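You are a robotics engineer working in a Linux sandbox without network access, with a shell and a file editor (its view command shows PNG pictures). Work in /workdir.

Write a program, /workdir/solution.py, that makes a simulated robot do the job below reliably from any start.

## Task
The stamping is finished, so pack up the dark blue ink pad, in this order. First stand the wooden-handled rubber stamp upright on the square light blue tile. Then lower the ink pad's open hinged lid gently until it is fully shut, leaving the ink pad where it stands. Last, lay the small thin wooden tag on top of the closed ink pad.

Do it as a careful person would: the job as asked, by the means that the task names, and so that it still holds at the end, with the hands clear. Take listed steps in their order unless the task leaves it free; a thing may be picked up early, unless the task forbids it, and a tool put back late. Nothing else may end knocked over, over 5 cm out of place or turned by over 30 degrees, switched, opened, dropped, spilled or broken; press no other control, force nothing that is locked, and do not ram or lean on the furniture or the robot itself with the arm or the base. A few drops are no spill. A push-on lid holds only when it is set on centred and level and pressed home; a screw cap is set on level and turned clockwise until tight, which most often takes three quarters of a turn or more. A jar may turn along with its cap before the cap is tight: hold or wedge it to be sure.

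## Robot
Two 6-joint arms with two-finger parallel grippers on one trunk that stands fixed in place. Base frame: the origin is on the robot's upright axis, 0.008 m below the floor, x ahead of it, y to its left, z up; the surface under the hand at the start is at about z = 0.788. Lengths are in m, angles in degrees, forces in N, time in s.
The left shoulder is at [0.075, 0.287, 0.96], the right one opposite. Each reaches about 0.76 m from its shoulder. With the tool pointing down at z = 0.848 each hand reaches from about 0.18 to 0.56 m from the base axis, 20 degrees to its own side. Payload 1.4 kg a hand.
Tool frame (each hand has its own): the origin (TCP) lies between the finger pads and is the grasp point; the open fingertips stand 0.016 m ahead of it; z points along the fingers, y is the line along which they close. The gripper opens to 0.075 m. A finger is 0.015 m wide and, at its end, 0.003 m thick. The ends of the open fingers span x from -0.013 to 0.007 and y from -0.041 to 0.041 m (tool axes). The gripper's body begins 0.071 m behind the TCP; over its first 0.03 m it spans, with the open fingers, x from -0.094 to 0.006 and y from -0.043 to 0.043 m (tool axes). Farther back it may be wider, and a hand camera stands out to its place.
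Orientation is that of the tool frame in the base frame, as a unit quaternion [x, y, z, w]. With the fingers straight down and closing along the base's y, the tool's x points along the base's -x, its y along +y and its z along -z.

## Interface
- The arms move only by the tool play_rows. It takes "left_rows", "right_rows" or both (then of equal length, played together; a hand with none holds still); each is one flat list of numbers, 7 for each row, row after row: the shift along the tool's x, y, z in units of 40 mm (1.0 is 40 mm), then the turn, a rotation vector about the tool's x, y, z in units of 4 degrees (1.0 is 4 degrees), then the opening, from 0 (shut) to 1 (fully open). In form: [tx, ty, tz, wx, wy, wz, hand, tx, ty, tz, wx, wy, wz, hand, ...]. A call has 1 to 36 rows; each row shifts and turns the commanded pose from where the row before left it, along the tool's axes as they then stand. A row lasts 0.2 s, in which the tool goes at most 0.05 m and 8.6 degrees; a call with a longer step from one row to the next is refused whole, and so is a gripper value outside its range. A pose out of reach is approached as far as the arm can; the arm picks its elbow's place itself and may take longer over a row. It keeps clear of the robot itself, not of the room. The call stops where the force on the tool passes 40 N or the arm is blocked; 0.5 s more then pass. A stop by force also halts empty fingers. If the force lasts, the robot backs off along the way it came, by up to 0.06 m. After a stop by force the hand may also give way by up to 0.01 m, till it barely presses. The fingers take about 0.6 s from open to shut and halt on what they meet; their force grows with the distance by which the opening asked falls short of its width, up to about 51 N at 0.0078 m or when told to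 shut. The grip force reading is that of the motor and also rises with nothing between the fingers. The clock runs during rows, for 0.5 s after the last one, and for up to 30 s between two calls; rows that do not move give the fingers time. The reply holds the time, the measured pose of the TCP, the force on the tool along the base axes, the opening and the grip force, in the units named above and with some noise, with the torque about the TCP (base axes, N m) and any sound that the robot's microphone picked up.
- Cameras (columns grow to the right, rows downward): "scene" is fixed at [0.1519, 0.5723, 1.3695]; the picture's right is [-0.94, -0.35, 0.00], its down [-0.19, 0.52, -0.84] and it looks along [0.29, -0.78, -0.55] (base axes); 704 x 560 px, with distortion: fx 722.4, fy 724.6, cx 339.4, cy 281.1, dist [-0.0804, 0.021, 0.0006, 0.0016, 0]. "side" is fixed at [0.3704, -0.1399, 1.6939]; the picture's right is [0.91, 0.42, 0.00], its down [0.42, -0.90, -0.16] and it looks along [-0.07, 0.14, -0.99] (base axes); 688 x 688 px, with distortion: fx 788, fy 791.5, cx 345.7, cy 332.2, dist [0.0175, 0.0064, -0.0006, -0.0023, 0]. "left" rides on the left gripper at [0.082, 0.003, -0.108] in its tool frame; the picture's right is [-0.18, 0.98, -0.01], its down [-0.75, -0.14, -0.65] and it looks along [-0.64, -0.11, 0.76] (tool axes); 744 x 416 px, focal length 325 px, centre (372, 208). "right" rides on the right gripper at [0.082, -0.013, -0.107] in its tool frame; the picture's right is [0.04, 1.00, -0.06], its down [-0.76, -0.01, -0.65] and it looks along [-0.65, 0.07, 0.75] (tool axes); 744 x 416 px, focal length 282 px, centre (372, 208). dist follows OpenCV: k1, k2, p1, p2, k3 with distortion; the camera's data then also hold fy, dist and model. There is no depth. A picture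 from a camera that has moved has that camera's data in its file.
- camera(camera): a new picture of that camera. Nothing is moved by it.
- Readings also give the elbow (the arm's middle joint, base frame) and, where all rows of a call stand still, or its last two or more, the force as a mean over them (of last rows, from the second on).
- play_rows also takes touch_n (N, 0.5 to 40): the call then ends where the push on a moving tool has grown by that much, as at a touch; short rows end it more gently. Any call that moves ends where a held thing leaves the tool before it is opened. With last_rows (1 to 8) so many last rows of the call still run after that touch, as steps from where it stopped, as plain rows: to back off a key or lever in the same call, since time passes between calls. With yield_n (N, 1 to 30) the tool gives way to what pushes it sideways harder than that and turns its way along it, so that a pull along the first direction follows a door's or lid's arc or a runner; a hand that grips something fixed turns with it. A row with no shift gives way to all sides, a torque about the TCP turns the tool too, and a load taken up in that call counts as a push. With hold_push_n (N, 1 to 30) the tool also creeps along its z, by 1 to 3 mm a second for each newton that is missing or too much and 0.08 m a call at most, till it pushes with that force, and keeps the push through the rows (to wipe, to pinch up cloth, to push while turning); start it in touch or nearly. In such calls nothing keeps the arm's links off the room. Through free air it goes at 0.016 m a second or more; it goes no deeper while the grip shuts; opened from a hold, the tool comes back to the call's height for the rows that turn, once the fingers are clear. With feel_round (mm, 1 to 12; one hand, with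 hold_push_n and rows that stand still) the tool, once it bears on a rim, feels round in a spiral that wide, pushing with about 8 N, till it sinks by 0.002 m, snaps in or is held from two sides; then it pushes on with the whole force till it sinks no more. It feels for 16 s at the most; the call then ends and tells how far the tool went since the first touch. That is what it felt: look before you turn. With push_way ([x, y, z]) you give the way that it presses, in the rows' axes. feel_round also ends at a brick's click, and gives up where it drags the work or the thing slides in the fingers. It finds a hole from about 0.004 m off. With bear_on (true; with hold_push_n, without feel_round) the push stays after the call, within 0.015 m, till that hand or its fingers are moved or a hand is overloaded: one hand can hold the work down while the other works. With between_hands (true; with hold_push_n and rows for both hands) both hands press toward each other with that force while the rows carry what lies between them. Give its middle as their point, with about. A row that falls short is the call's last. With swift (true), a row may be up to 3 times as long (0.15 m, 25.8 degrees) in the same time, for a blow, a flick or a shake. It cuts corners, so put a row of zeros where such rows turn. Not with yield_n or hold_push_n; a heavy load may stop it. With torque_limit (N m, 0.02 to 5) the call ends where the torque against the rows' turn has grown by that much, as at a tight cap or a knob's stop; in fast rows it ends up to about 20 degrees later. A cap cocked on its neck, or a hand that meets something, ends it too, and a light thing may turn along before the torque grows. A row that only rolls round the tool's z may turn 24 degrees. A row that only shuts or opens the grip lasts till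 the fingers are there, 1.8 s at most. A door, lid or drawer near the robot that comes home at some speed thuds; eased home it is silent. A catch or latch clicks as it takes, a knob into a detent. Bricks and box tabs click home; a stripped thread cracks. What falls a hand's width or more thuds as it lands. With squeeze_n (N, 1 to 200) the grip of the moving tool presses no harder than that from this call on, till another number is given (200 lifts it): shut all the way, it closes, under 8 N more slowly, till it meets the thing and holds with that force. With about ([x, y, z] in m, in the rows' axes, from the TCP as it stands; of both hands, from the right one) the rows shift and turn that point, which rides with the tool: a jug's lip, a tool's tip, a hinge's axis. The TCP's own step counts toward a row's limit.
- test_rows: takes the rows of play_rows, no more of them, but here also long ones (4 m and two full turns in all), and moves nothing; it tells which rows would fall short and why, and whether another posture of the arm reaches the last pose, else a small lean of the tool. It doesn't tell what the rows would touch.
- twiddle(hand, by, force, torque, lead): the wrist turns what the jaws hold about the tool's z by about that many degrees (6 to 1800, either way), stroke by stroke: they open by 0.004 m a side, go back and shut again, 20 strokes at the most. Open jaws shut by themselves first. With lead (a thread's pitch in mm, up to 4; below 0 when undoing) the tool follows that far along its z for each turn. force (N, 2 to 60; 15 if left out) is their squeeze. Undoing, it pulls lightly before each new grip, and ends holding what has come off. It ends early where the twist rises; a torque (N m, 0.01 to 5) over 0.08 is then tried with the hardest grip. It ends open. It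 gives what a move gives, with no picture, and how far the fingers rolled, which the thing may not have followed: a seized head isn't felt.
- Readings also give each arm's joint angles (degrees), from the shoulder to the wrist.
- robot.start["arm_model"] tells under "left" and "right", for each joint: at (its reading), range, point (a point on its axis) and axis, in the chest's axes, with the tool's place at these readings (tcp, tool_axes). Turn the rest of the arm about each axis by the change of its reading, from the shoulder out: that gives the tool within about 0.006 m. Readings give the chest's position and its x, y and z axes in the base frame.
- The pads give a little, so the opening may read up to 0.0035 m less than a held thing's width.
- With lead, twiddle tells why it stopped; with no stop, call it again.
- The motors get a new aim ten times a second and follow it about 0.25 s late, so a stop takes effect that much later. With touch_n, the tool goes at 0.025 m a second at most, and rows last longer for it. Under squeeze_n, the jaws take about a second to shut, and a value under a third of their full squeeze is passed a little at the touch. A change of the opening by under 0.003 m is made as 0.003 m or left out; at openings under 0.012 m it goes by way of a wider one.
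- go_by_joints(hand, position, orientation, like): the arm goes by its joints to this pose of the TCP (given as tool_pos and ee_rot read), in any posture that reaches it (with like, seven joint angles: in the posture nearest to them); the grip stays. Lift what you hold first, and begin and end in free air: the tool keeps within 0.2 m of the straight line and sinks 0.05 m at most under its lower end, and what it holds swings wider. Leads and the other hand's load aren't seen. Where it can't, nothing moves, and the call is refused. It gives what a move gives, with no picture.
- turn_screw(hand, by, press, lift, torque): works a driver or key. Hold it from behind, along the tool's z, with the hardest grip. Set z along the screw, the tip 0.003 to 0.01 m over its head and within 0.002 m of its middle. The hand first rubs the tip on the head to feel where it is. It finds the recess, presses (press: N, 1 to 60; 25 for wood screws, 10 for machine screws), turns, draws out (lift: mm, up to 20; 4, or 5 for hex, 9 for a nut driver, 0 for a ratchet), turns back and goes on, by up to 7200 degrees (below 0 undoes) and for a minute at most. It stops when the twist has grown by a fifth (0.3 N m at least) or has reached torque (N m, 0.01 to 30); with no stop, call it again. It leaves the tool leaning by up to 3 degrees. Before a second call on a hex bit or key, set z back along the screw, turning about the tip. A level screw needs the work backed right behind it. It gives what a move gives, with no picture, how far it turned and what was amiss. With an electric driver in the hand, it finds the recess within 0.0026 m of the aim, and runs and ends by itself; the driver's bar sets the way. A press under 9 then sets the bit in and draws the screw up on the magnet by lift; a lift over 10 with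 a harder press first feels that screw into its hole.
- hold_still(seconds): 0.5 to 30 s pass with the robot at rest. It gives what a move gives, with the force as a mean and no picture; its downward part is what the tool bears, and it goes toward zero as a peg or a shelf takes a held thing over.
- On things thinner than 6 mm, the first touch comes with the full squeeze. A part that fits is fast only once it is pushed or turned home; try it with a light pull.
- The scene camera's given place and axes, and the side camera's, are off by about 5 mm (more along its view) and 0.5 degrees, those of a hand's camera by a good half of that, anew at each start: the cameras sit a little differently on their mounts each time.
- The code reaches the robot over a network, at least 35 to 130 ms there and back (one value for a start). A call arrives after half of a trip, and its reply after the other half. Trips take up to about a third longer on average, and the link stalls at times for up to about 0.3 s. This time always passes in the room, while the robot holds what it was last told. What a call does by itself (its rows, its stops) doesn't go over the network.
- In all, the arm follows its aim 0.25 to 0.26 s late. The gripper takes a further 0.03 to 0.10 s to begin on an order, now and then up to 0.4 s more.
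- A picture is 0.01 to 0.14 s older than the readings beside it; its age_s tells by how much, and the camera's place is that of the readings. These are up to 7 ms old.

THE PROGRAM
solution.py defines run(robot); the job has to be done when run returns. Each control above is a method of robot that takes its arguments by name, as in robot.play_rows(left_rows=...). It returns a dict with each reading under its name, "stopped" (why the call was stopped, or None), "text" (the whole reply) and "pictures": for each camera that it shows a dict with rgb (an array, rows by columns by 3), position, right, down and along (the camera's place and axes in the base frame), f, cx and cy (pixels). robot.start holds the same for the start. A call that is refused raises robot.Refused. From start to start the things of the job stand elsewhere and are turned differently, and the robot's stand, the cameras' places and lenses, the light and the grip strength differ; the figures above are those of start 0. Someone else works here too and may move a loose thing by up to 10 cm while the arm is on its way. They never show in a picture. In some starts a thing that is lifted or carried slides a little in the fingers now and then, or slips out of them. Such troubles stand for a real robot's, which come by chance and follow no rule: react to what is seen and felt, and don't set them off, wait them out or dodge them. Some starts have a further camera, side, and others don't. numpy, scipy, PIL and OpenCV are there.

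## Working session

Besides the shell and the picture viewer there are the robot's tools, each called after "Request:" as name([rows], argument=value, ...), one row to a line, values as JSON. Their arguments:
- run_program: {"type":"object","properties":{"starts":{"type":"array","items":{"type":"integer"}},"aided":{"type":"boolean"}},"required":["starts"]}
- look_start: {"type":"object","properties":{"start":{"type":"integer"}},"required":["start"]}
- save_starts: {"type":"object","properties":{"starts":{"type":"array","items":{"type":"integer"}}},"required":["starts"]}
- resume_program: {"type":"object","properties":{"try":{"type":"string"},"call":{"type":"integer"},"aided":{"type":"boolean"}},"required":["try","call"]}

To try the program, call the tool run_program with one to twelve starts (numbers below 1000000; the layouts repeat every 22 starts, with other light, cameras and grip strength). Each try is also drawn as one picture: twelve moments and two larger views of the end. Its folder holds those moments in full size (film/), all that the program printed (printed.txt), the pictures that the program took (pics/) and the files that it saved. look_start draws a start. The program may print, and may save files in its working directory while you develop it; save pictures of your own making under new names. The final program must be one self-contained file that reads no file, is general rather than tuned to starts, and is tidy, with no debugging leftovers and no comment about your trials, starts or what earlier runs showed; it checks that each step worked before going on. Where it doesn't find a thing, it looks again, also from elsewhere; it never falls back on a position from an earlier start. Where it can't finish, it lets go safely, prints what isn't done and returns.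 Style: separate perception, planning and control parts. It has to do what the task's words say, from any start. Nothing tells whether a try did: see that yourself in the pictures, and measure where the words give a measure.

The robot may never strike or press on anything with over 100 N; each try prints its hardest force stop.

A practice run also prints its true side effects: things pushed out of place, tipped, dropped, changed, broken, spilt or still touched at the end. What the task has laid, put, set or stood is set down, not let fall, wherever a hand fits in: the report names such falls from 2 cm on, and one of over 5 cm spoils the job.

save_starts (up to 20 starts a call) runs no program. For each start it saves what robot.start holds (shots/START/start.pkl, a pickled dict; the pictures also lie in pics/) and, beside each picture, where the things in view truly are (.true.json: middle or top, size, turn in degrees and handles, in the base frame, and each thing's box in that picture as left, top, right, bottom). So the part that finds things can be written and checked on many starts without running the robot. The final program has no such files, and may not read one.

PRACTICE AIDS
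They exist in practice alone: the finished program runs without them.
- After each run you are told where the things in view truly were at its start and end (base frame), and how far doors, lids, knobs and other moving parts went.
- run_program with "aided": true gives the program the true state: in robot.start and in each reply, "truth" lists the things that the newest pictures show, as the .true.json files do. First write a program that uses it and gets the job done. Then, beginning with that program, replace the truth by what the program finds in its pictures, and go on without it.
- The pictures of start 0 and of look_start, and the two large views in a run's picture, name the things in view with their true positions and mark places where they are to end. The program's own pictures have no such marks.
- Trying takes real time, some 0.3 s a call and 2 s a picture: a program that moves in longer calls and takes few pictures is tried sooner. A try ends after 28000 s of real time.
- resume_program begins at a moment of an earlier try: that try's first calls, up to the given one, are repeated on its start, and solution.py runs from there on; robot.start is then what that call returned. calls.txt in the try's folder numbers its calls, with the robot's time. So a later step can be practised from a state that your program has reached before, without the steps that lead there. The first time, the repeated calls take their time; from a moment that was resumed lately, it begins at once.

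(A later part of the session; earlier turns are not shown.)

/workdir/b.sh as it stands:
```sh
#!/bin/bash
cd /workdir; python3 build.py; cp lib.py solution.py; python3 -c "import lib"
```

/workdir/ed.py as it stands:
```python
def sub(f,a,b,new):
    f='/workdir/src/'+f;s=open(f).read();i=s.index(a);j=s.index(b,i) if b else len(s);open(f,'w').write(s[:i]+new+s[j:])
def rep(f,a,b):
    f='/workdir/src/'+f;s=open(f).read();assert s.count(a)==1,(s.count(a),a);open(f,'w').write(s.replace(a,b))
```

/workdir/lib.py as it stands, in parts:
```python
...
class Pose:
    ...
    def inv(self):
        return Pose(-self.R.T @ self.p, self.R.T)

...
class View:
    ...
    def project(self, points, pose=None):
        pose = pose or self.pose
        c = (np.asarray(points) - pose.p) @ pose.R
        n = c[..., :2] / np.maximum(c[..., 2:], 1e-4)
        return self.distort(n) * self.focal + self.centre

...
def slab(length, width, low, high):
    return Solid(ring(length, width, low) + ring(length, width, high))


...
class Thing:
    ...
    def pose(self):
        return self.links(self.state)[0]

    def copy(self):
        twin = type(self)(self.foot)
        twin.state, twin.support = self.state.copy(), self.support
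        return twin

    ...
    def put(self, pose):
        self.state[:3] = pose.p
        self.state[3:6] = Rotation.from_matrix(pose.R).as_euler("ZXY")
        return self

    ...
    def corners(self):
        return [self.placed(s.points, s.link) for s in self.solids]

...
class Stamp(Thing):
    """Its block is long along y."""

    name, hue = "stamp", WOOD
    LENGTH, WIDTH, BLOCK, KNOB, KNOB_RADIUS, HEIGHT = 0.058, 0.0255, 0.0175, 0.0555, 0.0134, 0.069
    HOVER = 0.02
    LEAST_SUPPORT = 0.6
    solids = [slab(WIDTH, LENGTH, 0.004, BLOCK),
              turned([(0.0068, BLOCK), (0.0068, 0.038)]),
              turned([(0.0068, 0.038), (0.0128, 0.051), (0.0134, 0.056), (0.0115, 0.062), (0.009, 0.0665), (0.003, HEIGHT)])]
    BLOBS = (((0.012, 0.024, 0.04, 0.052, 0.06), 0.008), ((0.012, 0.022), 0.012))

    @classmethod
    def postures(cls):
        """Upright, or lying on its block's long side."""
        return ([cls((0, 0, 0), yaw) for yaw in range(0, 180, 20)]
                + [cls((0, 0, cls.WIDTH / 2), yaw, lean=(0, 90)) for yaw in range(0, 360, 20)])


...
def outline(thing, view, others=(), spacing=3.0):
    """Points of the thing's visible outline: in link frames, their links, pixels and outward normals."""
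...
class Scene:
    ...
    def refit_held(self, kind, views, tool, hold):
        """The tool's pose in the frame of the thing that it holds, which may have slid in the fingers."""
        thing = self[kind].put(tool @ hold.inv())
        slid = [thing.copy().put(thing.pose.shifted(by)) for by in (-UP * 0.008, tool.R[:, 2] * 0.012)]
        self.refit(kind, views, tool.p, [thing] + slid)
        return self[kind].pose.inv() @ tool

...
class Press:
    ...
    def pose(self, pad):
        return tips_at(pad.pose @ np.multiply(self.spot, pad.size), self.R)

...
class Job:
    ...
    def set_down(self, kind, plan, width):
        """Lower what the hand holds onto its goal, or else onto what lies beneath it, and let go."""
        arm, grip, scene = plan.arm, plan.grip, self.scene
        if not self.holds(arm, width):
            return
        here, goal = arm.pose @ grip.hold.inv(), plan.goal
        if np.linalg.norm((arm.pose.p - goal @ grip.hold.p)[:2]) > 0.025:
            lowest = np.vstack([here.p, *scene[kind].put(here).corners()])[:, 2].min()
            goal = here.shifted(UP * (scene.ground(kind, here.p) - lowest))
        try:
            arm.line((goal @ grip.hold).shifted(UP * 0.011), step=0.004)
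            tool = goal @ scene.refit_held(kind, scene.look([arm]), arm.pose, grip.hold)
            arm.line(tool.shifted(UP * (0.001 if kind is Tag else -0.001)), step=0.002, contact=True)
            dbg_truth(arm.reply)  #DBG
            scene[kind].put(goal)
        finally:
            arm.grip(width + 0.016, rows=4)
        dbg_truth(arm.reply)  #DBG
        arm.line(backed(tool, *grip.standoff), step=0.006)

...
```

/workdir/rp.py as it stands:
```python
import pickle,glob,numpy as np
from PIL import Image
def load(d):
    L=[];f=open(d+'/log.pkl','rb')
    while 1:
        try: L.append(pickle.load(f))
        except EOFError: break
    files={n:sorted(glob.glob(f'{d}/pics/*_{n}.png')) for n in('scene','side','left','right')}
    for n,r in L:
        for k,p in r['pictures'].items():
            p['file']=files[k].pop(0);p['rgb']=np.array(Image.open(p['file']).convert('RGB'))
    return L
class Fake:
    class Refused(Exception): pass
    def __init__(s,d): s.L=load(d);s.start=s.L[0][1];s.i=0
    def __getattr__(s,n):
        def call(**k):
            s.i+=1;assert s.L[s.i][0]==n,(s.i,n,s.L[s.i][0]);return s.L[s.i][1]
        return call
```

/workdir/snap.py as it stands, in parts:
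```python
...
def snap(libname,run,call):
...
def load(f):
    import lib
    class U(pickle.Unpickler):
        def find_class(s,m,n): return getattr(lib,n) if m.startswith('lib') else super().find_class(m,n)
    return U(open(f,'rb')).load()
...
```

View /workdir/v/a.png

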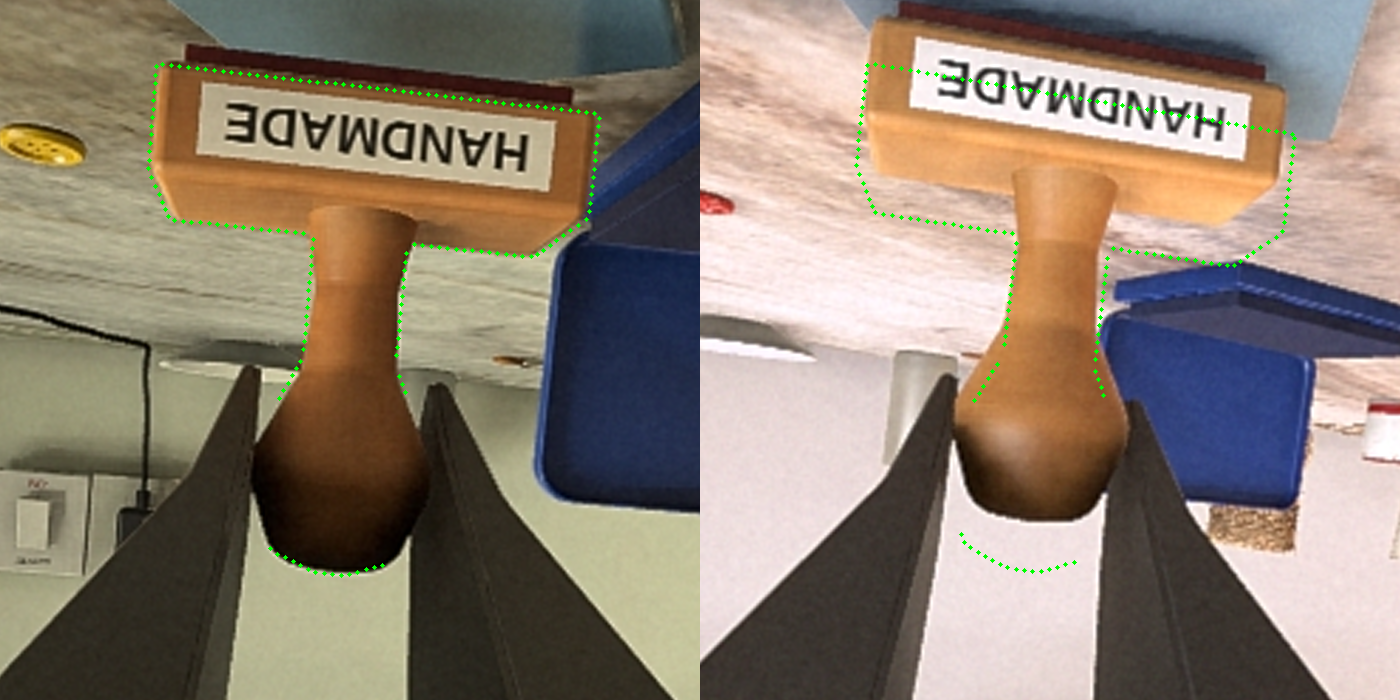

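```bash
cd /workdir && cat > t17.py <<'E'
import snap,lib,sys
from lib import *
from PIL import Image
lib.dbg=lambda *a:None
base=Stamp.solids[:3]
for w,l in ((0,0),(0.0225,0.054),(0.0205,0.053),(0.019,0.052)):
  Stamp.solids=base+([slab(w,l,0,0.0045)] if w else [])
  ims=[]
  for f in ('h38','h37','h34'):
    job,views=snap.load('sn/%s.pkl'%f);sc=job.scene
    arm=min(job.arms,key=lambda a:a.gap)
    v=[v for v in views if v.name==arm.side][0]
    sc.refit_held(Stamp,views,arm.pose,sc[Stamp].pose.inv()@arm.pose)
    th=sc[Stamp];print(w,f,'%.1f %.2f'%(th.lean,th.support),np.degrees(th.state[4:6]),th.foot*1e3)
    scale=v.focal[0]/np.linalg.norm(th.foot-v.pose.p)
    c=v.project(th.middle);h=int(0.055*scale);z=250/h
    M=np.array([[z,0,250-z*c[0]],[0,z,250-z*c[1]]]);im=cv2.warpAffine(v.rgb,M,(500,500),flags=cv2.INTER_CUBIC)
    for p in outline(th,v)[2]: cv2.circle(im,tuple((M@np.r_[p,1]).round().astype(int).tolist()),1,(0,255,0),-1)
    ims.append(im)
  if w==0.0205: Image.fromarray(np.hstack(ims)).save('v/a.png')
E
python3 t17.py
```

```text
0 h38 2.5 0.69 [ 0.3 -2.5] [ 390.6 -173.2  795.6]
0 h37 2.0 0.82 [0.9 1.7] [ 396.8 -271.8  788.3]
0 h34 25.6 0.89 [  4.3 -25.3] [290.  -66.7 787.4]
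0.0225 h38 1.3 0.93 [0.4 1.3] [ 389.2 -173.2  796.5]
0.0225 h37 1.4 0.94 [ 1.4 -0.2] [ 396.4 -272.2  788.9]
0.0225 h34 20.2 0.72 [  4.7 -19.7] [289.9 -66.4 787.8]
0.0205 h38 0.6 0.93 [-0.5 -0.3] [ 389.7 -173.8  796.1]
0.0205 h37 1.6 0.97 [1.2 1. ] [ 396.8 -271.9  788.5]
0.0205 h34 21.0 0.77 [  4.4 -20.6] [289.9 -66.3 787.7]
0.019 h38 1.2 0.92 [-0.4 -1.1] [ 389.6 -173.8  796. ]
0.019 h37 1.8 0.98 [1.1 1.4] [ 396.8 -271.9  788.3]
0.019 h34 24.6 0.78 [  4.4 -24.2] [290.  -66.7 787.5]
```

View /workdir/v/a.png

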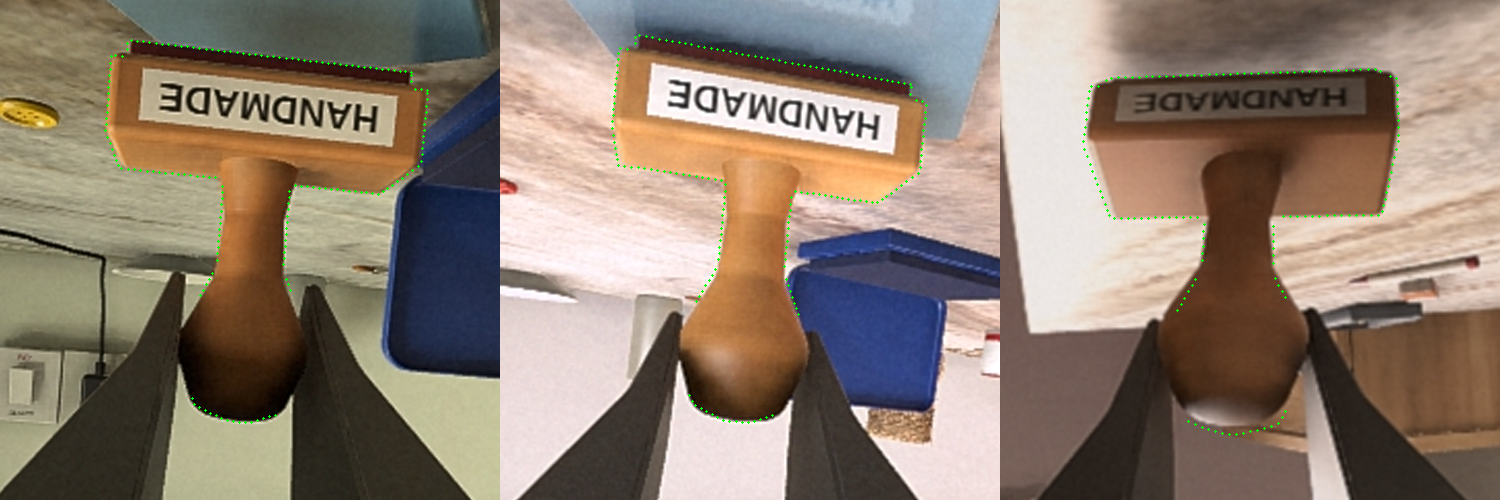

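```bash
cd /workdir && python3 - <<'E'
from ed import *
rep('p2_shapes.py','''    HOVER = 0.02
''','''    HOVER = 0.017
''')
rep('p2_shapes.py','''    solids = [slab(WIDTH, LENGTH, 0.004, BLOCK),
''','''    solids = [slab(WIDTH - 0.005, LENGTH - 0.005, 0.0, 0.0045), slab(WIDTH, LENGTH, 0.004, BLOCK),
''')
rep('p2_shapes.py','''    """Its block is long along y."""
''','''    """Rubber, block, stem and knob; the block is long along y."""
''')
rep('p8_job.py','np.vstack([here.p, *scene[kind].put(here).corners()])','np.vstack(scene[kind].put(here).corners())')
E
./b.sh; cp lib.py lib36.py; grep -n "Stamp.solids\|Pad.solids" src/*.py
```

```text
src/p6_lid.py:97:    standing = pad.lid_frame(UPRIGHT) @ (Pad.solids[-1].surface(0.007) * pad.size)
```

Request:
run_program(starts=[4,9,13,19,21], aided=true)

```text
start 4: the program ran to its end; ended at 277 s after 164 calls; force stops 0; side effects: none; picture: runs/036_start4/film.png
truly, at the start (base frame, m): rubber stamp middle [0.489, -0.027, 0.83], turned -84.0 degrees; drip tile middle [0.388, -0.201, 0.785], turned -116.0 degrees; ink pad lid middle [0.535, -0.022, 0.784], turned to 180.0 degrees (shut 0.0, open 180.0); wooden tag middle [0.454, 0.151, 0.783], turned -5.0 degrees; ink pad middle [0.462, -0.029, 0.789], turned -84.0 degrees; button middle [0.505, -0.216, 0.783], turned -41.0 degrees; button middle [0.531, -0.207, 0.783], turned 17.0 degrees; short jute-wrapped can middle [0.597, 0.107, 0.815], turned -139.0 degrees; button middle [0.525, -0.294, 0.783], turned 125.0 degrees; button middle [0.562, -0.235, 0.783], turned 68.0 degrees; wide blue brush middle [0.486, 0.373, 0.788], turned -68.0 degrees
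truly, at the end (base frame, m): rubber stamp middle [0.383, -0.204, 0.822], turned -82.0 degrees; drip tile middle [0.388, -0.201, 0.785], turned -116.0 degrees; ink pad lid middle [0.465, -0.029, 0.795], turned to -0.0 degrees (shut 0.0, open 180.0); wooden tag middle [0.475, -0.027, 0.799], turned -83.0 degrees; ink pad middle [0.465, -0.029, 0.789], turned -83.0 degrees; button middle [0.505, -0.216, 0.783], turned -41.0 degrees; button middle [0.531, -0.207, 0.783], turned 17.0 degrees; short jute-wrapped can middle [0.597, 0.107, 0.815], turned -139.0 degrees; button middle [0.525, -0.294, 0.783], turned 125.0 degrees; button middle [0.562, -0.235, 0.783], turned 68.0 degrees; wide blue brush middle [0.486, 0.373, 0.788], turned -68.0 degrees; crayon middle [0.513, -0.389, 0.786], turned -63.0 degrees
truly, parts that move: ink pad lid turns from 0 (shut) to 180 (open) degrees: 180 at the start, -0 to 180 on the way, -0 at the end; glue gun trigger turns from 0 (shut) to 24 (open) degrees: -0 at the start, -0 to -0 on the way, -0 at the end; loaded hot glue stick slides from 0 (shut) to 46 (open) mm: 0 at the start, 0 to 0 on the way, 0 at the end
The stamp stands on the tile, the ink pad is shut and the tag lies on it.

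start 9: the program ran to its end; ended at 213 s after 124 calls; force stops 0; side effects: none; picture: runs/036_start9/film.png
truly, at the start (base frame, m): rubber stamp middle [0.508, -0.085, 0.838], turned -88.0 degrees; drip tile middle [0.404, -0.205, 0.793], turned 66.0 degrees; ink pad lid middle [0.523, -0.085, 0.834], turned to 90.7 degrees (shut 0.0, open 180.0); wooden tag middle [0.342, 0.122, 0.791], turned 91.0 degrees; ink pad middle [0.481, -0.087, 0.797], turned -88.0 degrees; wide blue brush middle [0.514, 0.411, 0.796], turned -78.0 degrees; thin red brush middle [0.56, 0.357, 0.793], turned -80.0 degrees; button middle [0.524, -0.283, 0.792], turned -41.0 degrees; button middle [0.534, -0.314, 0.792], turned 6.0 degrees; button middle [0.562, -0.238, 0.792], turned -38.0 degrees; button middle [0.587, -0.337, 0.792], turned 26.0 degrees; button middle [0.581, -0.364, 0.792], turned 140.0 degrees; red paint pot middle [0.665, 0.224, 0.812], turned -28.0 degrees; sponge middle [0.562, 0.567, 0.806]; brush water glass middle [0.656, 0.451, 0.836], turned -88.0 degrees; crayon middle [0.538, -0.455, 0.794], turned -61.0 degrees
truly, at the end (base frame, m): rubber stamp middle [0.4, -0.205, 0.83], turned -82.0 degrees; drip tile middle [0.404, -0.205, 0.793], turned 66.0 degrees; ink pad lid middle [0.482, -0.087, 0.803], turned to 0.0 degrees (shut 0.0, open 180.0); wooden tag middle [0.494, -0.085, 0.807], turned 92.0 degrees; ink pad middle [0.482, -0.087, 0.797], turned -88.0 degrees; button middle [0.524, -0.283, 0.792], turned -41.0 degrees; button middle [0.562, -0.238, 0.792], turned -38.0 degrees; button middle [0.534, -0.314, 0.792], turned 6.0 degrees; tall jute-wrapped can middle [0.646, 0.039, 0.845], turned -83.0 degrees
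truly, parts that move: ink pad lid turns from 0 (shut) to 180 (open) degrees: 90.7 at the start, -0 to 92.4 on the way, 0 at the end; loaded hot glue stick slides from 0 (shut) to 46 (open) mm: 0 at the start, 0 to 0 on the way, 0 at the end
The stamp stands on the tile, the ink pad is shut and the tag lies on it.

start 13: the program ran to its end; ended at 299 s after 173 calls; force stops 0; side effects: none; picture: runs/036_start13/film.png
truly, at the start (base frame, m): rubber stamp middle [0.474, -0.079, 0.83], turned -95.0 degrees; drip tile middle [0.345, -0.048, 0.784], turned -139.0 degrees; ink pad lid middle [0.521, -0.084, 0.784], turned to 180.0 degrees (shut 0.0, open 180.0); wooden tag middle [0.331, 0.079, 0.783], turned 128.0 degrees; ink pad middle [0.448, -0.077, 0.788], turned -95.0 degrees; button middle [0.435, -0.271, 0.783], turned -9.0 degrees; button middle [0.439, -0.327, 0.783], turned 136.0 degrees; button middle [0.5, -0.258, 0.783], turned 41.0 degrees; button middle [0.453, -0.377, 0.783], turned -1.0 degrees; button middle [0.548, -0.324, 0.783], turned -104.0 degrees; tall jute-wrapped can middle [0.632, 0.093, 0.838], turned -63.0 degrees; crayon middle [0.451, -0.474, 0.785], turned -60.0 degrees; wide blue brush middle [0.535, 0.357, 0.787], turned -88.0 degrees; short jute-wrapped can middle [0.667, 0.004, 0.815], turned -56.0 degrees
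truly, at the end (base frame, m): rubber stamp middle [0.342, -0.048, 0.822], turned -95.0 degrees; drip tile middle [0.345, -0.048, 0.784], turned -139.0 degrees; ink pad lid middle [0.447, -0.078, 0.795], turned to 0.0 degrees (shut 0.0, open 180.0); wooden tag middle [0.452, -0.077, 0.799], turned 98.0 degrees; ink pad middle [0.447, -0.078, 0.788], turned -95.0 degrees; button middle [0.435, -0.271, 0.783], turned -9.0 degrees; button middle [0.5, -0.258, 0.783], turned 41.0 degrees; button middle [0.439, -0.327, 0.783], turned 136.0 degrees; tall jute-wrapped can middle [0.632, 0.093, 0.838], turned -63.0 degrees; button middle [0.453, -0.377, 0.783], turned -1.0 degrees; wide blue brush middle [0.535, 0.357, 0.787], turned -88.0 degrees; button middle [0.548, -0.324, 0.783], turned -104.0 degrees
truly, parts that move: ink pad lid turns from 0 (shut) to 180 (open) degrees: 180 at the start, -0 to 180 on the way, 0 at the end; glue gun trigger turns from 0 (shut) to 24 (open) degrees: -0 at the start, -0 to -0 on the way, -0 at the end
Setback: the tag is no longer where it was
The stamp stands on the tile, the ink pad is shut and the tag lies on it.

start 19: the program ran to its end; ended at 401 s after 209 calls; force stops 0; side effects: none; picture: runs/036_start19/film.png
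truly, at the start (base frame, m): rubber stamp middle [0.732, -0.079, 0.833], turned -97.0 degrees; drip tile middle [0.541, 0.008, 0.788], turned -10.0 degrees; ink pad lid middle [0.751, -0.081, 0.829], turned to 95.4 degrees (shut 0.0, open 180.0); wooden tag middle [0.714, 0.06, 0.786], turned -33.0 degrees; ink pad middle [0.706, -0.076, 0.792], turned -97.0 degrees
truly, at the end (base frame, m): rubber stamp middle [0.536, 0.01, 0.825], turned -98.0 degrees; drip tile middle [0.541, 0.008, 0.788], turned -10.0 degrees; ink pad lid middle [0.714, -0.078, 0.798], turned to -0.0 degrees (shut 0.0, open 180.0); wooden tag middle [0.578, 0.128, 0.786], turned 39.0 degrees; ink pad middle [0.714, -0.078, 0.792], turned -95.0 degrees
truly, parts that move: ink pad lid turns from 0 (shut) to 180 (open) degrees: 95.4 at the start, -0 to 95.6 on the way, -0 at the end; loaded hot glue stick slides from 0 (shut) to 46 (open) mm: 0 at the start, 0 to 0 on the way, 0 at the end
Setback: the ink pad is no longer where it was
Setback: the ink pad is no longer where it was
Setback: the ink pad is no longer where it was
Setback: the ink pad is no longer where it was
Setback: the ink pad is no longer where it was
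Setback: the ink pad is no longer where it was
Not done: shut the ink pad.
Not done: lay the tag on the ink pad.

start 21: the program ran to its end; ended at 272 s after 164 calls; force stops 0; side effects: none; picture: runs/036_start21/film.png
truly, at the start (base frame, m): rubber stamp middle [0.498, -0.098, 0.826], turned -95.0 degrees; drip tile middle [0.397, -0.217, 0.78], turned 15.0 degrees; ink pad lid middle [0.544, -0.102, 0.78], turned to 180.0 degrees (shut 0.0, open 180.0); wooden tag middle [0.509, 0.045, 0.779], turned 7.0 degrees; ink pad middle [0.471, -0.096, 0.784], turned -95.0 degrees; button middle [0.493, -0.359, 0.779], turned -63.0 degrees; tall jute-wrapped can middle [0.586, 0.028, 0.834], turned -75.0 degrees; crayon middle [0.446, -0.447, 0.781], turned -58.0 degrees; button middle [0.557, -0.347, 0.779], turned -34.0 degrees; button middle [0.591, -0.302, 0.779], turned -119.0 degrees; button middle [0.535, -0.4, 0.779], turned 53.0 degrees; short jute-wrapped can middle [0.654, -0.038, 0.813], turned -90.0 degrees; button middle [0.563, -0.41, 0.779], turned -14.0 degrees; hot glue gun middle [0.571, -0.463, 0.83], turned 141.0 degrees
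truly, at the end (base frame, m): rubber stamp middle [0.394, -0.219, 0.818], turned -89.0 degrees; drip tile middle [0.397, -0.217, 0.78], turned 15.0 degrees; ink pad lid middle [0.472, -0.095, 0.791], turned to -0.0 degrees (shut 0.0, open 180.0); wooden tag middle [0.48, -0.095, 0.795], turned -82.0 degrees; ink pad middle [0.472, -0.095, 0.784], turned -94.0 degrees; tall jute-wrapped can middle [0.586, 0.028, 0.834], turned -75.0 degrees; button middle [0.493, -0.359, 0.779], turned -63.0 degrees; wide blue brush middle [0.529, 0.375, 0.784], turned -125.0 degrees
truly, parts that move: ink pad lid turns from 0 (shut) to 180 (open) degrees: 180 at the start, -0 to 180 on the way, -0 at the end; glue gun trigger turns from 0 (shut) to 24 (open) degrees: -0 at the start, -0 to -0 on the way, -0 at the end; loaded hot glue stick slides from 0 (shut) to 46 (open) mm: 0 at the start, 0 to 0 on the way, 0 at the end
The stamp stands on the tile, the ink pad is shut and the tag lies on it.
```

```bash
cd /workdir && python3 s2.py 036_start19 1 | cut -c1-1800 | head -12; python3 s2.py 036_start13 1 lay_tag | cut -c1-1200
```

```text
036_start19 
==== survey {stamp [.732 -0.079 .833] (-97.0 0) tile [.541 .008 .788] (-10.0 0) lid 95.4 tag [.714 .06 .786] (-33.0 0) pad [.706 -0.076 .792] (-97.0 0)} calibrated 0.7864004713888844 [left right left right left right right] search ink pad ([702.9 -77.2 786.4] [-6.5 0.  0.  94.9] s0.96 c0.85 size 0.996) search tile ([539.  5.5 786.4] [-10. 0. 0. 0.] s0.90 c0.75 size 0.931) search stamp ([729.7 -80.5 800. ] [173.5 0.  0.  0. ] s0.97 c0.45 size 0.997) search tag ([710.4 57.3 786.4] [147.4 0.  0.  0. ] s0.95 c0.60 size 0.989) 
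==== stand_stamp transfer stamp 0.46 (right [3.  0.  55.3] tilt 66 hd -6->-10 [539.  5.5 791.8] 0 room 16 62) NOREG NOREG look[-5.5 -0. -1.3] refit stamp ([-0.1 0.7 0.  0.  0.  -0.6] s0.98 c0.68 lid 0.0) refit stamp ([0.4 -0.5 0.  0.  0.  -0.3] s0.99 c0.72 lid 0.0) {stamp [.732 -0.079 .833] (-97.0 1) lid 95.5} {stamp [.54 .007 .839] (-99.0 1) lid 95.6} look[4.4 -1.1 2.] variants [0:0.97+0.54 0:0.97+0.54 0:0.98+0.54] refit stamp ([0.7 -0.1 0.3 0.6 -1.2 -0.3] s0.98 c0.54 lid 0.0) refit tile ([-3.3 1.4 0.  0.  0.  -0.4] s0.78 c0.50 lid 0.0) variants [0:0.99+0.48 0:0.99+0.49 0:0.98+0.49] refit stamp ([0.1 -0.4 -0.1 -0.3 -0.4 -1.6] s0.99 c0.49 lid 0.0) {stamp [.537 .01 .825] (-98.0 1)} {stamp [.536 .01 .825] (-98.0 0)} 
==== survey variants [95:0.93+0.76 1:0.87+0.57 95:0.93+0.76 None] refit ink pad ([-0.2 -0.5 0.  0.  0.  -0.1] s0.93 c0.76 lid 95.3) refit tile ([-0.1 1.  0.  0.  0.  0.4] s0.84 c0.46 lid 0.0) refit stamp ([-1.6 0.7 0.  0.  0.  3.4] s0.91 c0.49 lid 0.0) refit tag ([-0.9 0.6 0.  0.  0.  0. ] s1.00 c0.43 lid 0.0) 
==== shut_lid fork 1.85 (right 95.34876827931463 52 62 -90 30 -0.028) look[-2.7 1.5 -1.1] refit ink pad ([-0.4 0.2 0.  0.  0.  0.1] s0.97 c0.77 lid 96.0) 70 {lid 72.6 pad [.708 -0.077 .792] (-95.0 0)} 58 {lid 54.0} 35 {lid 34.6} 20 {lid 17.1} refit ink pad ([2.3 -1.1 0.  0.  0.  1.4] s0.83 c0.75 lid 17.0) 10 {lid 9.6} 3.0 {lid 4.6} {lid 3.7} 
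==== survey look[-0.7 2.9 -1.] variants [None None None None] refit ink pad None search ink pad ([697.6 -78.1 786.4] [-4.8 0.  0.  0.3] s0.87 c0.44 size 0.995) refit tile ([0.1 -0.2 0.  0.  0.  -0.4] s0.71 c0.39 lid 0.0) refit stamp ([-0.1 0.  0.  0.  0.  -0.3] s0.88 c0.48 lid 0.0) refit tag ([0. -0. 0. 0. 0. 0.] s1.00 c0.45 lid 0.0) 
==== shut_lid press 0.95 (right [66.8 23.2 -70.7] [-32.9 94.4 0. ] (-0.024 0 (0.016027042432203487))) refit ink pad ([7.3 -1.  0.  0.  0.  -0.2] s0.94 c0.84 lid 4.3) 2 {lid 3.1} 4 {lid 2.8} 6 {lid 2.5} <#84  0.0 heard: click> 8 {lid -0.0} 
==== survey {lid .0 pad [.709 -0.077 .792] (-95.0 0)} variants [-4:0.91+0.44 None None None] refit ink pad ([-6.8 0.8 0.  0.  0.  0.1] s0.91 c0.44 lid -3.8) refit tile ([0.2 -0.  0.  0.  0.  0.2] s0.79 c0.37 lid 0.0) refit stamp ([0.  0.1 0.  0.  0.  -0.4] s0.86 c0.47 lid 0.0) refit tag ([0. -0. 0. 0. 0. 0.] s1.00 c0.45 lid 0.0) 
==== lay_tag transfer tag inf None transfer tag 3.37 (left [8.  -0.  15.5] tilt 51 hd -33->40 [575.  125.  786.4] 0 room 3 61) look[-12.8 1.3 4.7] look[4.4 -8.6 -15.1] look[-2.1 11.2 7.6] refit tag ([-0.3 0.5 0.  0.  0.  -0.2] s0.99 c0.72 lid 0.0) look[-1.2 -9.7 -9.3] refit tag ([-0.2 0.2 0.  0.  0.  -0.1] s1.00 c0.71 lid 0.0) {tag [.718 .065 .786] (-33.0 0)} {tag [.581 .136 .809] (39.0 2)} NOREG variants [0:1.00+0.42 0:1.00+0.42 0:1.00+0.43] refit tag ([1.  11.6 1.9 2.5 -3.4 0.2] s1.00 c0.43 lid 0.0) look[1.6 6.8 8.8] variants [0:1.00+0.68 0:1.00+0.68 0:1.00+0.68] refit tag ([0.9 -9.9 -3.9 -2.7 3.4 -0.2] s1.00 c0.68 lid 0.0) {lid -0.0 tag [.578 .128 .786] (39.0 0) pad [.71 -0.077 .792] (-95.0 0)} 
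==== survey {lid .0} NOREG variants [None None None None] refit ink pad None search ink pad ([705.2 -81.3 786.4] [-5.4 0.  0.  52.8] s0.79 c0.68 size 0.953) refit tile ([-0.5 0.1 0.  0.  0.  -0.3] s0.79 c0.38 lid 0.0) refit stamp ([-0.  -0.  0.  0.  0.  0.7] s0.92 c0.52 lid 0.0) refit tag ([-1.  0.3 0.  0.  0.  -1.2] s1.00 c0.52 lid 0.0) 
==== shut_lid fork 1.19 (right 52.80109866171007 28 62 -90 20 -0.028) refit ink pad None SETBACK the ink pad is no longer where it was 
==== survey {lid .0 pad [.711 -0.077 .792] (-95.0 0)} look[10. -1.7 -1.2] variants [None None 53:0.73+0.60 None None] refit ink pad ([0.6 -0.1 0.  0.  0.  0.1] s0.73 c0.60 lid 52.8) refit tile ([2.8 -0.5 0.  0.  0.  0.3] s0.62 c0.44 lid 0.0) refit stamp ([-0.  0.  0.  0.  0.  0.4] s0.87 c0.48 lid 0.0) refit tag ([0.3 -0.2 0.  0.  0.  0.3] s0.98 c0.48 lid 0.0) 
036_start13 
==== lay_tag transfer tag 0.37 (left [1.9 -0.  17.4] tilt 30 hd -52->-95 [436.  -77.6 799.8] 0.04 room 59 42) refit tag None SETBACK the tag is no longer where it was 
==== lay_tag transfer tag 0.24 (right [4.1 0.  17. ] tilt 10 hd -232->-260 [436.1 -77.6 799.8] 0 room 40 59) look[0.5 4.2 -0.5] look[1.1 -2.9 0.3] refit tag ([-0.5 -0.2 0.  0.  0.  0. ] s0.99 c0.67 lid 0.0) refit tag ([-0.2 0.2 0.  0.  0.  0. ] s0.99 c0.63 lid 0.0) {stamp [.342 -0.048 .822] (-95.0 0) tile [.345 -0.048 .784] (-139.0 0) lid -0.0 tag [.396 .048 .783] (128.0 0) pad [.446 -0.079 .788] (-95.0 0)} {tag [.395 .047 .783] (128.0 0)} {tag [.438 -0.078 .81] (100.0 0)} variants [0:0.92+0.42 0:0.93+0.43 0:0.93+0.43] refit tag ([0.6 -0.5 0.1 0.8 -0.  -0.1] s0.93 c0.43 lid 0.0) variants [-0:0.89+0.81 None None None] refit ink pad ([-0.9 -0.  0.  0.  0.  0.3] s0.89 c0.81 lid -0.2) variants [0:0.99+0.43 0:0.99+0.43 0:0.99+0.43] refit tag ([0.  -0.2 0.1 -0.2 -0.2 -0.1] s0.99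 c0.43 lid 0.0) {tag [.437 -0.076 .799] (101.0 0)} {lid .0 tag [.439 -0.076 .799] (100.0 0) pad [.447 -0.078 .788] (-95.0 0)}
```

```bash
cd /workdir && grep -n "====\|^look\|^ t " runs/036_start19/dbg.txt | awk '/====/{print} /look/{print} / t /{printf "%s ", $4}' | cut -c1-170 | head -75; python3 snap.py lib36 036_start19 88 sn/p19.pkl; ls sn
```

```text
1:==== survey
#1 #1 #5 #5 #8 #8 #11 #11 27:==== stand_stamp
#14 #15 33:look right 0 False [ 0.  0.  0.  0.  0. -0.]
#17 36:look right 0 False [ 0.  0.  0. -0. -0.  0.]
#19 39:look right (74, 49, 0.23) True [-5.5 -0.  -1.3 -0.2  0.  -0.2]
#22 43:look right (91, 67, 0.15) True [ 0.1 -0.4  0.3 -0.   0.5  0.3]
#25 #26 #27 #28 #29 56:look left (28, 23, 0.2) True [ 4.4 -1.1  2.  -0.7 -0.4  0. ]
57:look right (287, 276, 0.09) True [ 0.8 -1.6  0.7 -0.1 -0.2  0.2]
#33 63:look right (238, 220, 0.08) True [ 0.2 -0.9 -0.2 -0.   0.  -0. ]
#36 #37 #38 73:==== withdraw
#39 #40 78:==== survey
#41 #41 84:look left (31, 27, 0.2) True [ 1.4  0.7 -0.7  0.2  0.5  0.1]
85:look right (109, 98, 0.06) True [-1.2  0.8 -1.  -0.1 -0.1 -0.4]
91:==== shut_lid
#45 #46 97:look right (206, 181, 0.1) True [-2.7  1.5 -1.1  0.1  0.6  0.1]
#48 100:look right (246, 230, 0.1) True [ 0.3  0.   1.1  0.  -0.   0. ]
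#50 103:look right (264, 255, 0.1) True [ 0.3 -0.  -0.3 -0.   0.  -0. ]
#53 108:look right (216, 213, 0.12) True [-0.2 -1.2 -0.8  0.   0.2  0. ]
#55 #56 117:look right (256, 250, 0.09) True [ 0.7 -1.8 -0.  -0.  -0.  -0.1]
#58 #59 126:look right (285, 268, 0.12) True [ 0.9 -0.3  1.8  0.  -0.1 -0. ]
#62 #63 #64 #65 141:==== withdraw
#66 #67 146:==== survey
#68 #68 152:look left (32, 27, 0.16) True [-0.3 -0.6  0.3  0.1  0.2 -0. ]
153:look right (94, 78, 0.07) True [-0.7  2.9 -1.  -0.  -0.4 -0. ]
160:==== shut_lid
#72 #73 166:look right (227, 217, 0.09) True [-1.8  0.8 -0.2  0.   0.2  0.1]
#75 169:look right (210, 204, 0.1) True [ 0.   1.   1.7 -0.  -0.   0.1]
#77 172:look right (217, 210, 0.11) True [ 0.3 -0.6 -0.6 -0.   0.1  0. ]
#80 #81 #82 #83 #84 #85 #86 192:==== withdraw
#87 #88 197:==== survey
#89 #89 203:look left (38, 33, 0.14) True [-0.5  0.1  0.5  0.   0.1  0. ]
204:look right (88, 79, 0.08) True [ 2.  -1.  -0.5  0.1 -0.3 -0.2]
210:==== lay_tag
#93 #94 217:look left (64, 43, 0.4) True [-12.8   1.3   4.7   1.    1.1   0.8]
#96 220:look left (235, 210, 0.1) True [  4.4  -8.6 -15.1  -0.7   0.   -1.1]
#98 223:look left (245, 216, 0.11) True [-2.1 11.2  7.6 -0.2 -0.8  0.1]
#101 #102 #103 231:look left (160, 130, 0.23) True [-1.2 -9.7 -9.3 -0.   0.6 -0.3]
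#106 #107 #108 #109 #110 244:look left (66, 15, 0.83) False [ 0.  0.  0.  0. -0. -0.]
245:look right (121, 108, 0.05) True [ 0.7  0.1 -1.2  0.2 -0.4  0. ]
#114 250:look left (231, 200, 0.11) True [ 1.6  6.8  8.8 -0.1 -1.1  0.2]
#117 #118 #119 260:==== withdraw
#120 #121 265:==== survey
#122 #122 271:look left (23, 16, 0.27) False [ 0.  0.  0. -0. -0. -0.]
272:look right (106, 88, 0.06) True [-1.1  0.2 -0.3 -0.1  0.2  0. ]
279:==== shut_lid
#126 #127 285:look right (230, 207, 0.09) True [-1.3  0.9  1.5 -0.1  0.4  0. ]
#129 288:look right (246, 225, 0.09) True [-0.2  0.8  0.2 -0.   0.   0.1]
#131 291:look right (254, 242, 0.1) True [ 0.4 -0.9  0.3 -0.   0.1 -0. ]
294:==== withdraw
#134 #135 299:==== survey
#136 #136 305:look left (45, 36, 0.19) True [10.  -1.7 -1.2 -0.2 -0.4  0.2]
306:look right (92, 79, 0.1) True [ 2.1 -0.2 -0.   0.1 -0.2 -0.2]
312:==== shut_lid
#140 #141 318:look right (215, 196, 0.09) True [-1.7  0.2 -0.6 -0.1  0.2  0.1]
#143 321:look right (226, 206, 0.08) True [-0.2  0.2  0.3  0.   0.   0.1]
#145 324:look right (261, 244, 0.08) True [ 0.5 -0.8  0.2 -0.  -0.  -0. ]
327:==== withdraw
#148 #149 332:==== survey
#150 #150 338:look left (39, 32, 0.18) True [ 2.1  0.5  1.1 -0.1  0.2  0. ]
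339:look right (96, 85, 0.09) True [ 0.1  0.8 -0.9  0.2 -0.3 -0. ]
345:==== shut_lid
#154 #155 351:look right (172, 159, 0.08) True [-0.8  0.4  0.5 -0.2  0.2  0. ]
#157 354:look right (167, 156, 0.07) True [ 0.4 -0.9  0.9 -0.  -0.  -0.1]
#159 357:look right (220, 203, 0.08) True [ 0.5 -0.9 -0.5 -0.   0.  -0. ]
360:==== withdraw
#162 #163 365:==== survey
#164 #164 371:look left (44, 35, 0.2) True [ 0.6 -2.6  4.1  0.2  0.3  0.2]
372:look right (85, 72, 0.08) True [ 0.1  1.  -0.4  0.2 -0.2  0. ]
378:==== shut_lid
#168 #169 384:look right (223, 205, 0.08) True [-0.5  0.7  1.  -0.1  0.2  0.2]
#171 387:look right (238, 218, 0.09) True [-0.  -1.  -1.4 -0.1  0.2 -0. ]
#173 390:look right (236, 224, 0.09) True [ 0.3  0.   0.5  0.  -0.  -0. ]
393:==== withdraw
#176 #177 398:==== survey
#178 #178 404:look left (34, 22, 0.41) True [-20.9   2.2 -12.6  -0.   -2.6   0.3]
h34.pkl
h37.pkl
h38.pkl
p19.pkl
t34.pkl
```

```bash
cd /workdir && python3 - <<'E'
import snap,lib
from lib import *
from PIL import Image
job,views=snap.load('sn/p19.pkl');sc=job.scene
ims=[]
for v in sc.references+views[1:2]:
    im=v.rgb.copy()
    if v.matches:
        for p in v.matches[1]: cv2.circle(im,tuple(p.round().astype(int).tolist()),3,(0,255,0),-1)
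    print(v.name,getattr(v,'dbg',0))
    ims.append(cv2.resize(im,(560,340)))
Image.fromarray(np.vstack([np.hstack(ims[i:i+3]) for i in (0,3,6)])).save('v/a.png')
E
```

```text
scene 0
left [(221, 66, 0.49), (105, 70, 0.15), (73, 69, 0.1)]
right [(219, 87, 0.17), (121, 106, 0.12), (115, 102, 0.07)]
left [(223, 102, 0.24), (113, 103, 0.14), (105, 98, 0.12)]
right [(238, 137, 0.18), (167, 156, 0.11), (156, 142, 0.07)]
left [(350, 271, 0.2), (256, 243, 0.09), (251, 233, 0.07)]
right [(336, 311, 0.18), (303, 289, 0.07), (299, 293, 0.06)]
right [(216, 109, 0.21), (122, 105, 0.12), (112, 97, 0.07)]
left [(77, 47, 1.67), (63, 38, 0.27), (38, 33, 0.14)]
```

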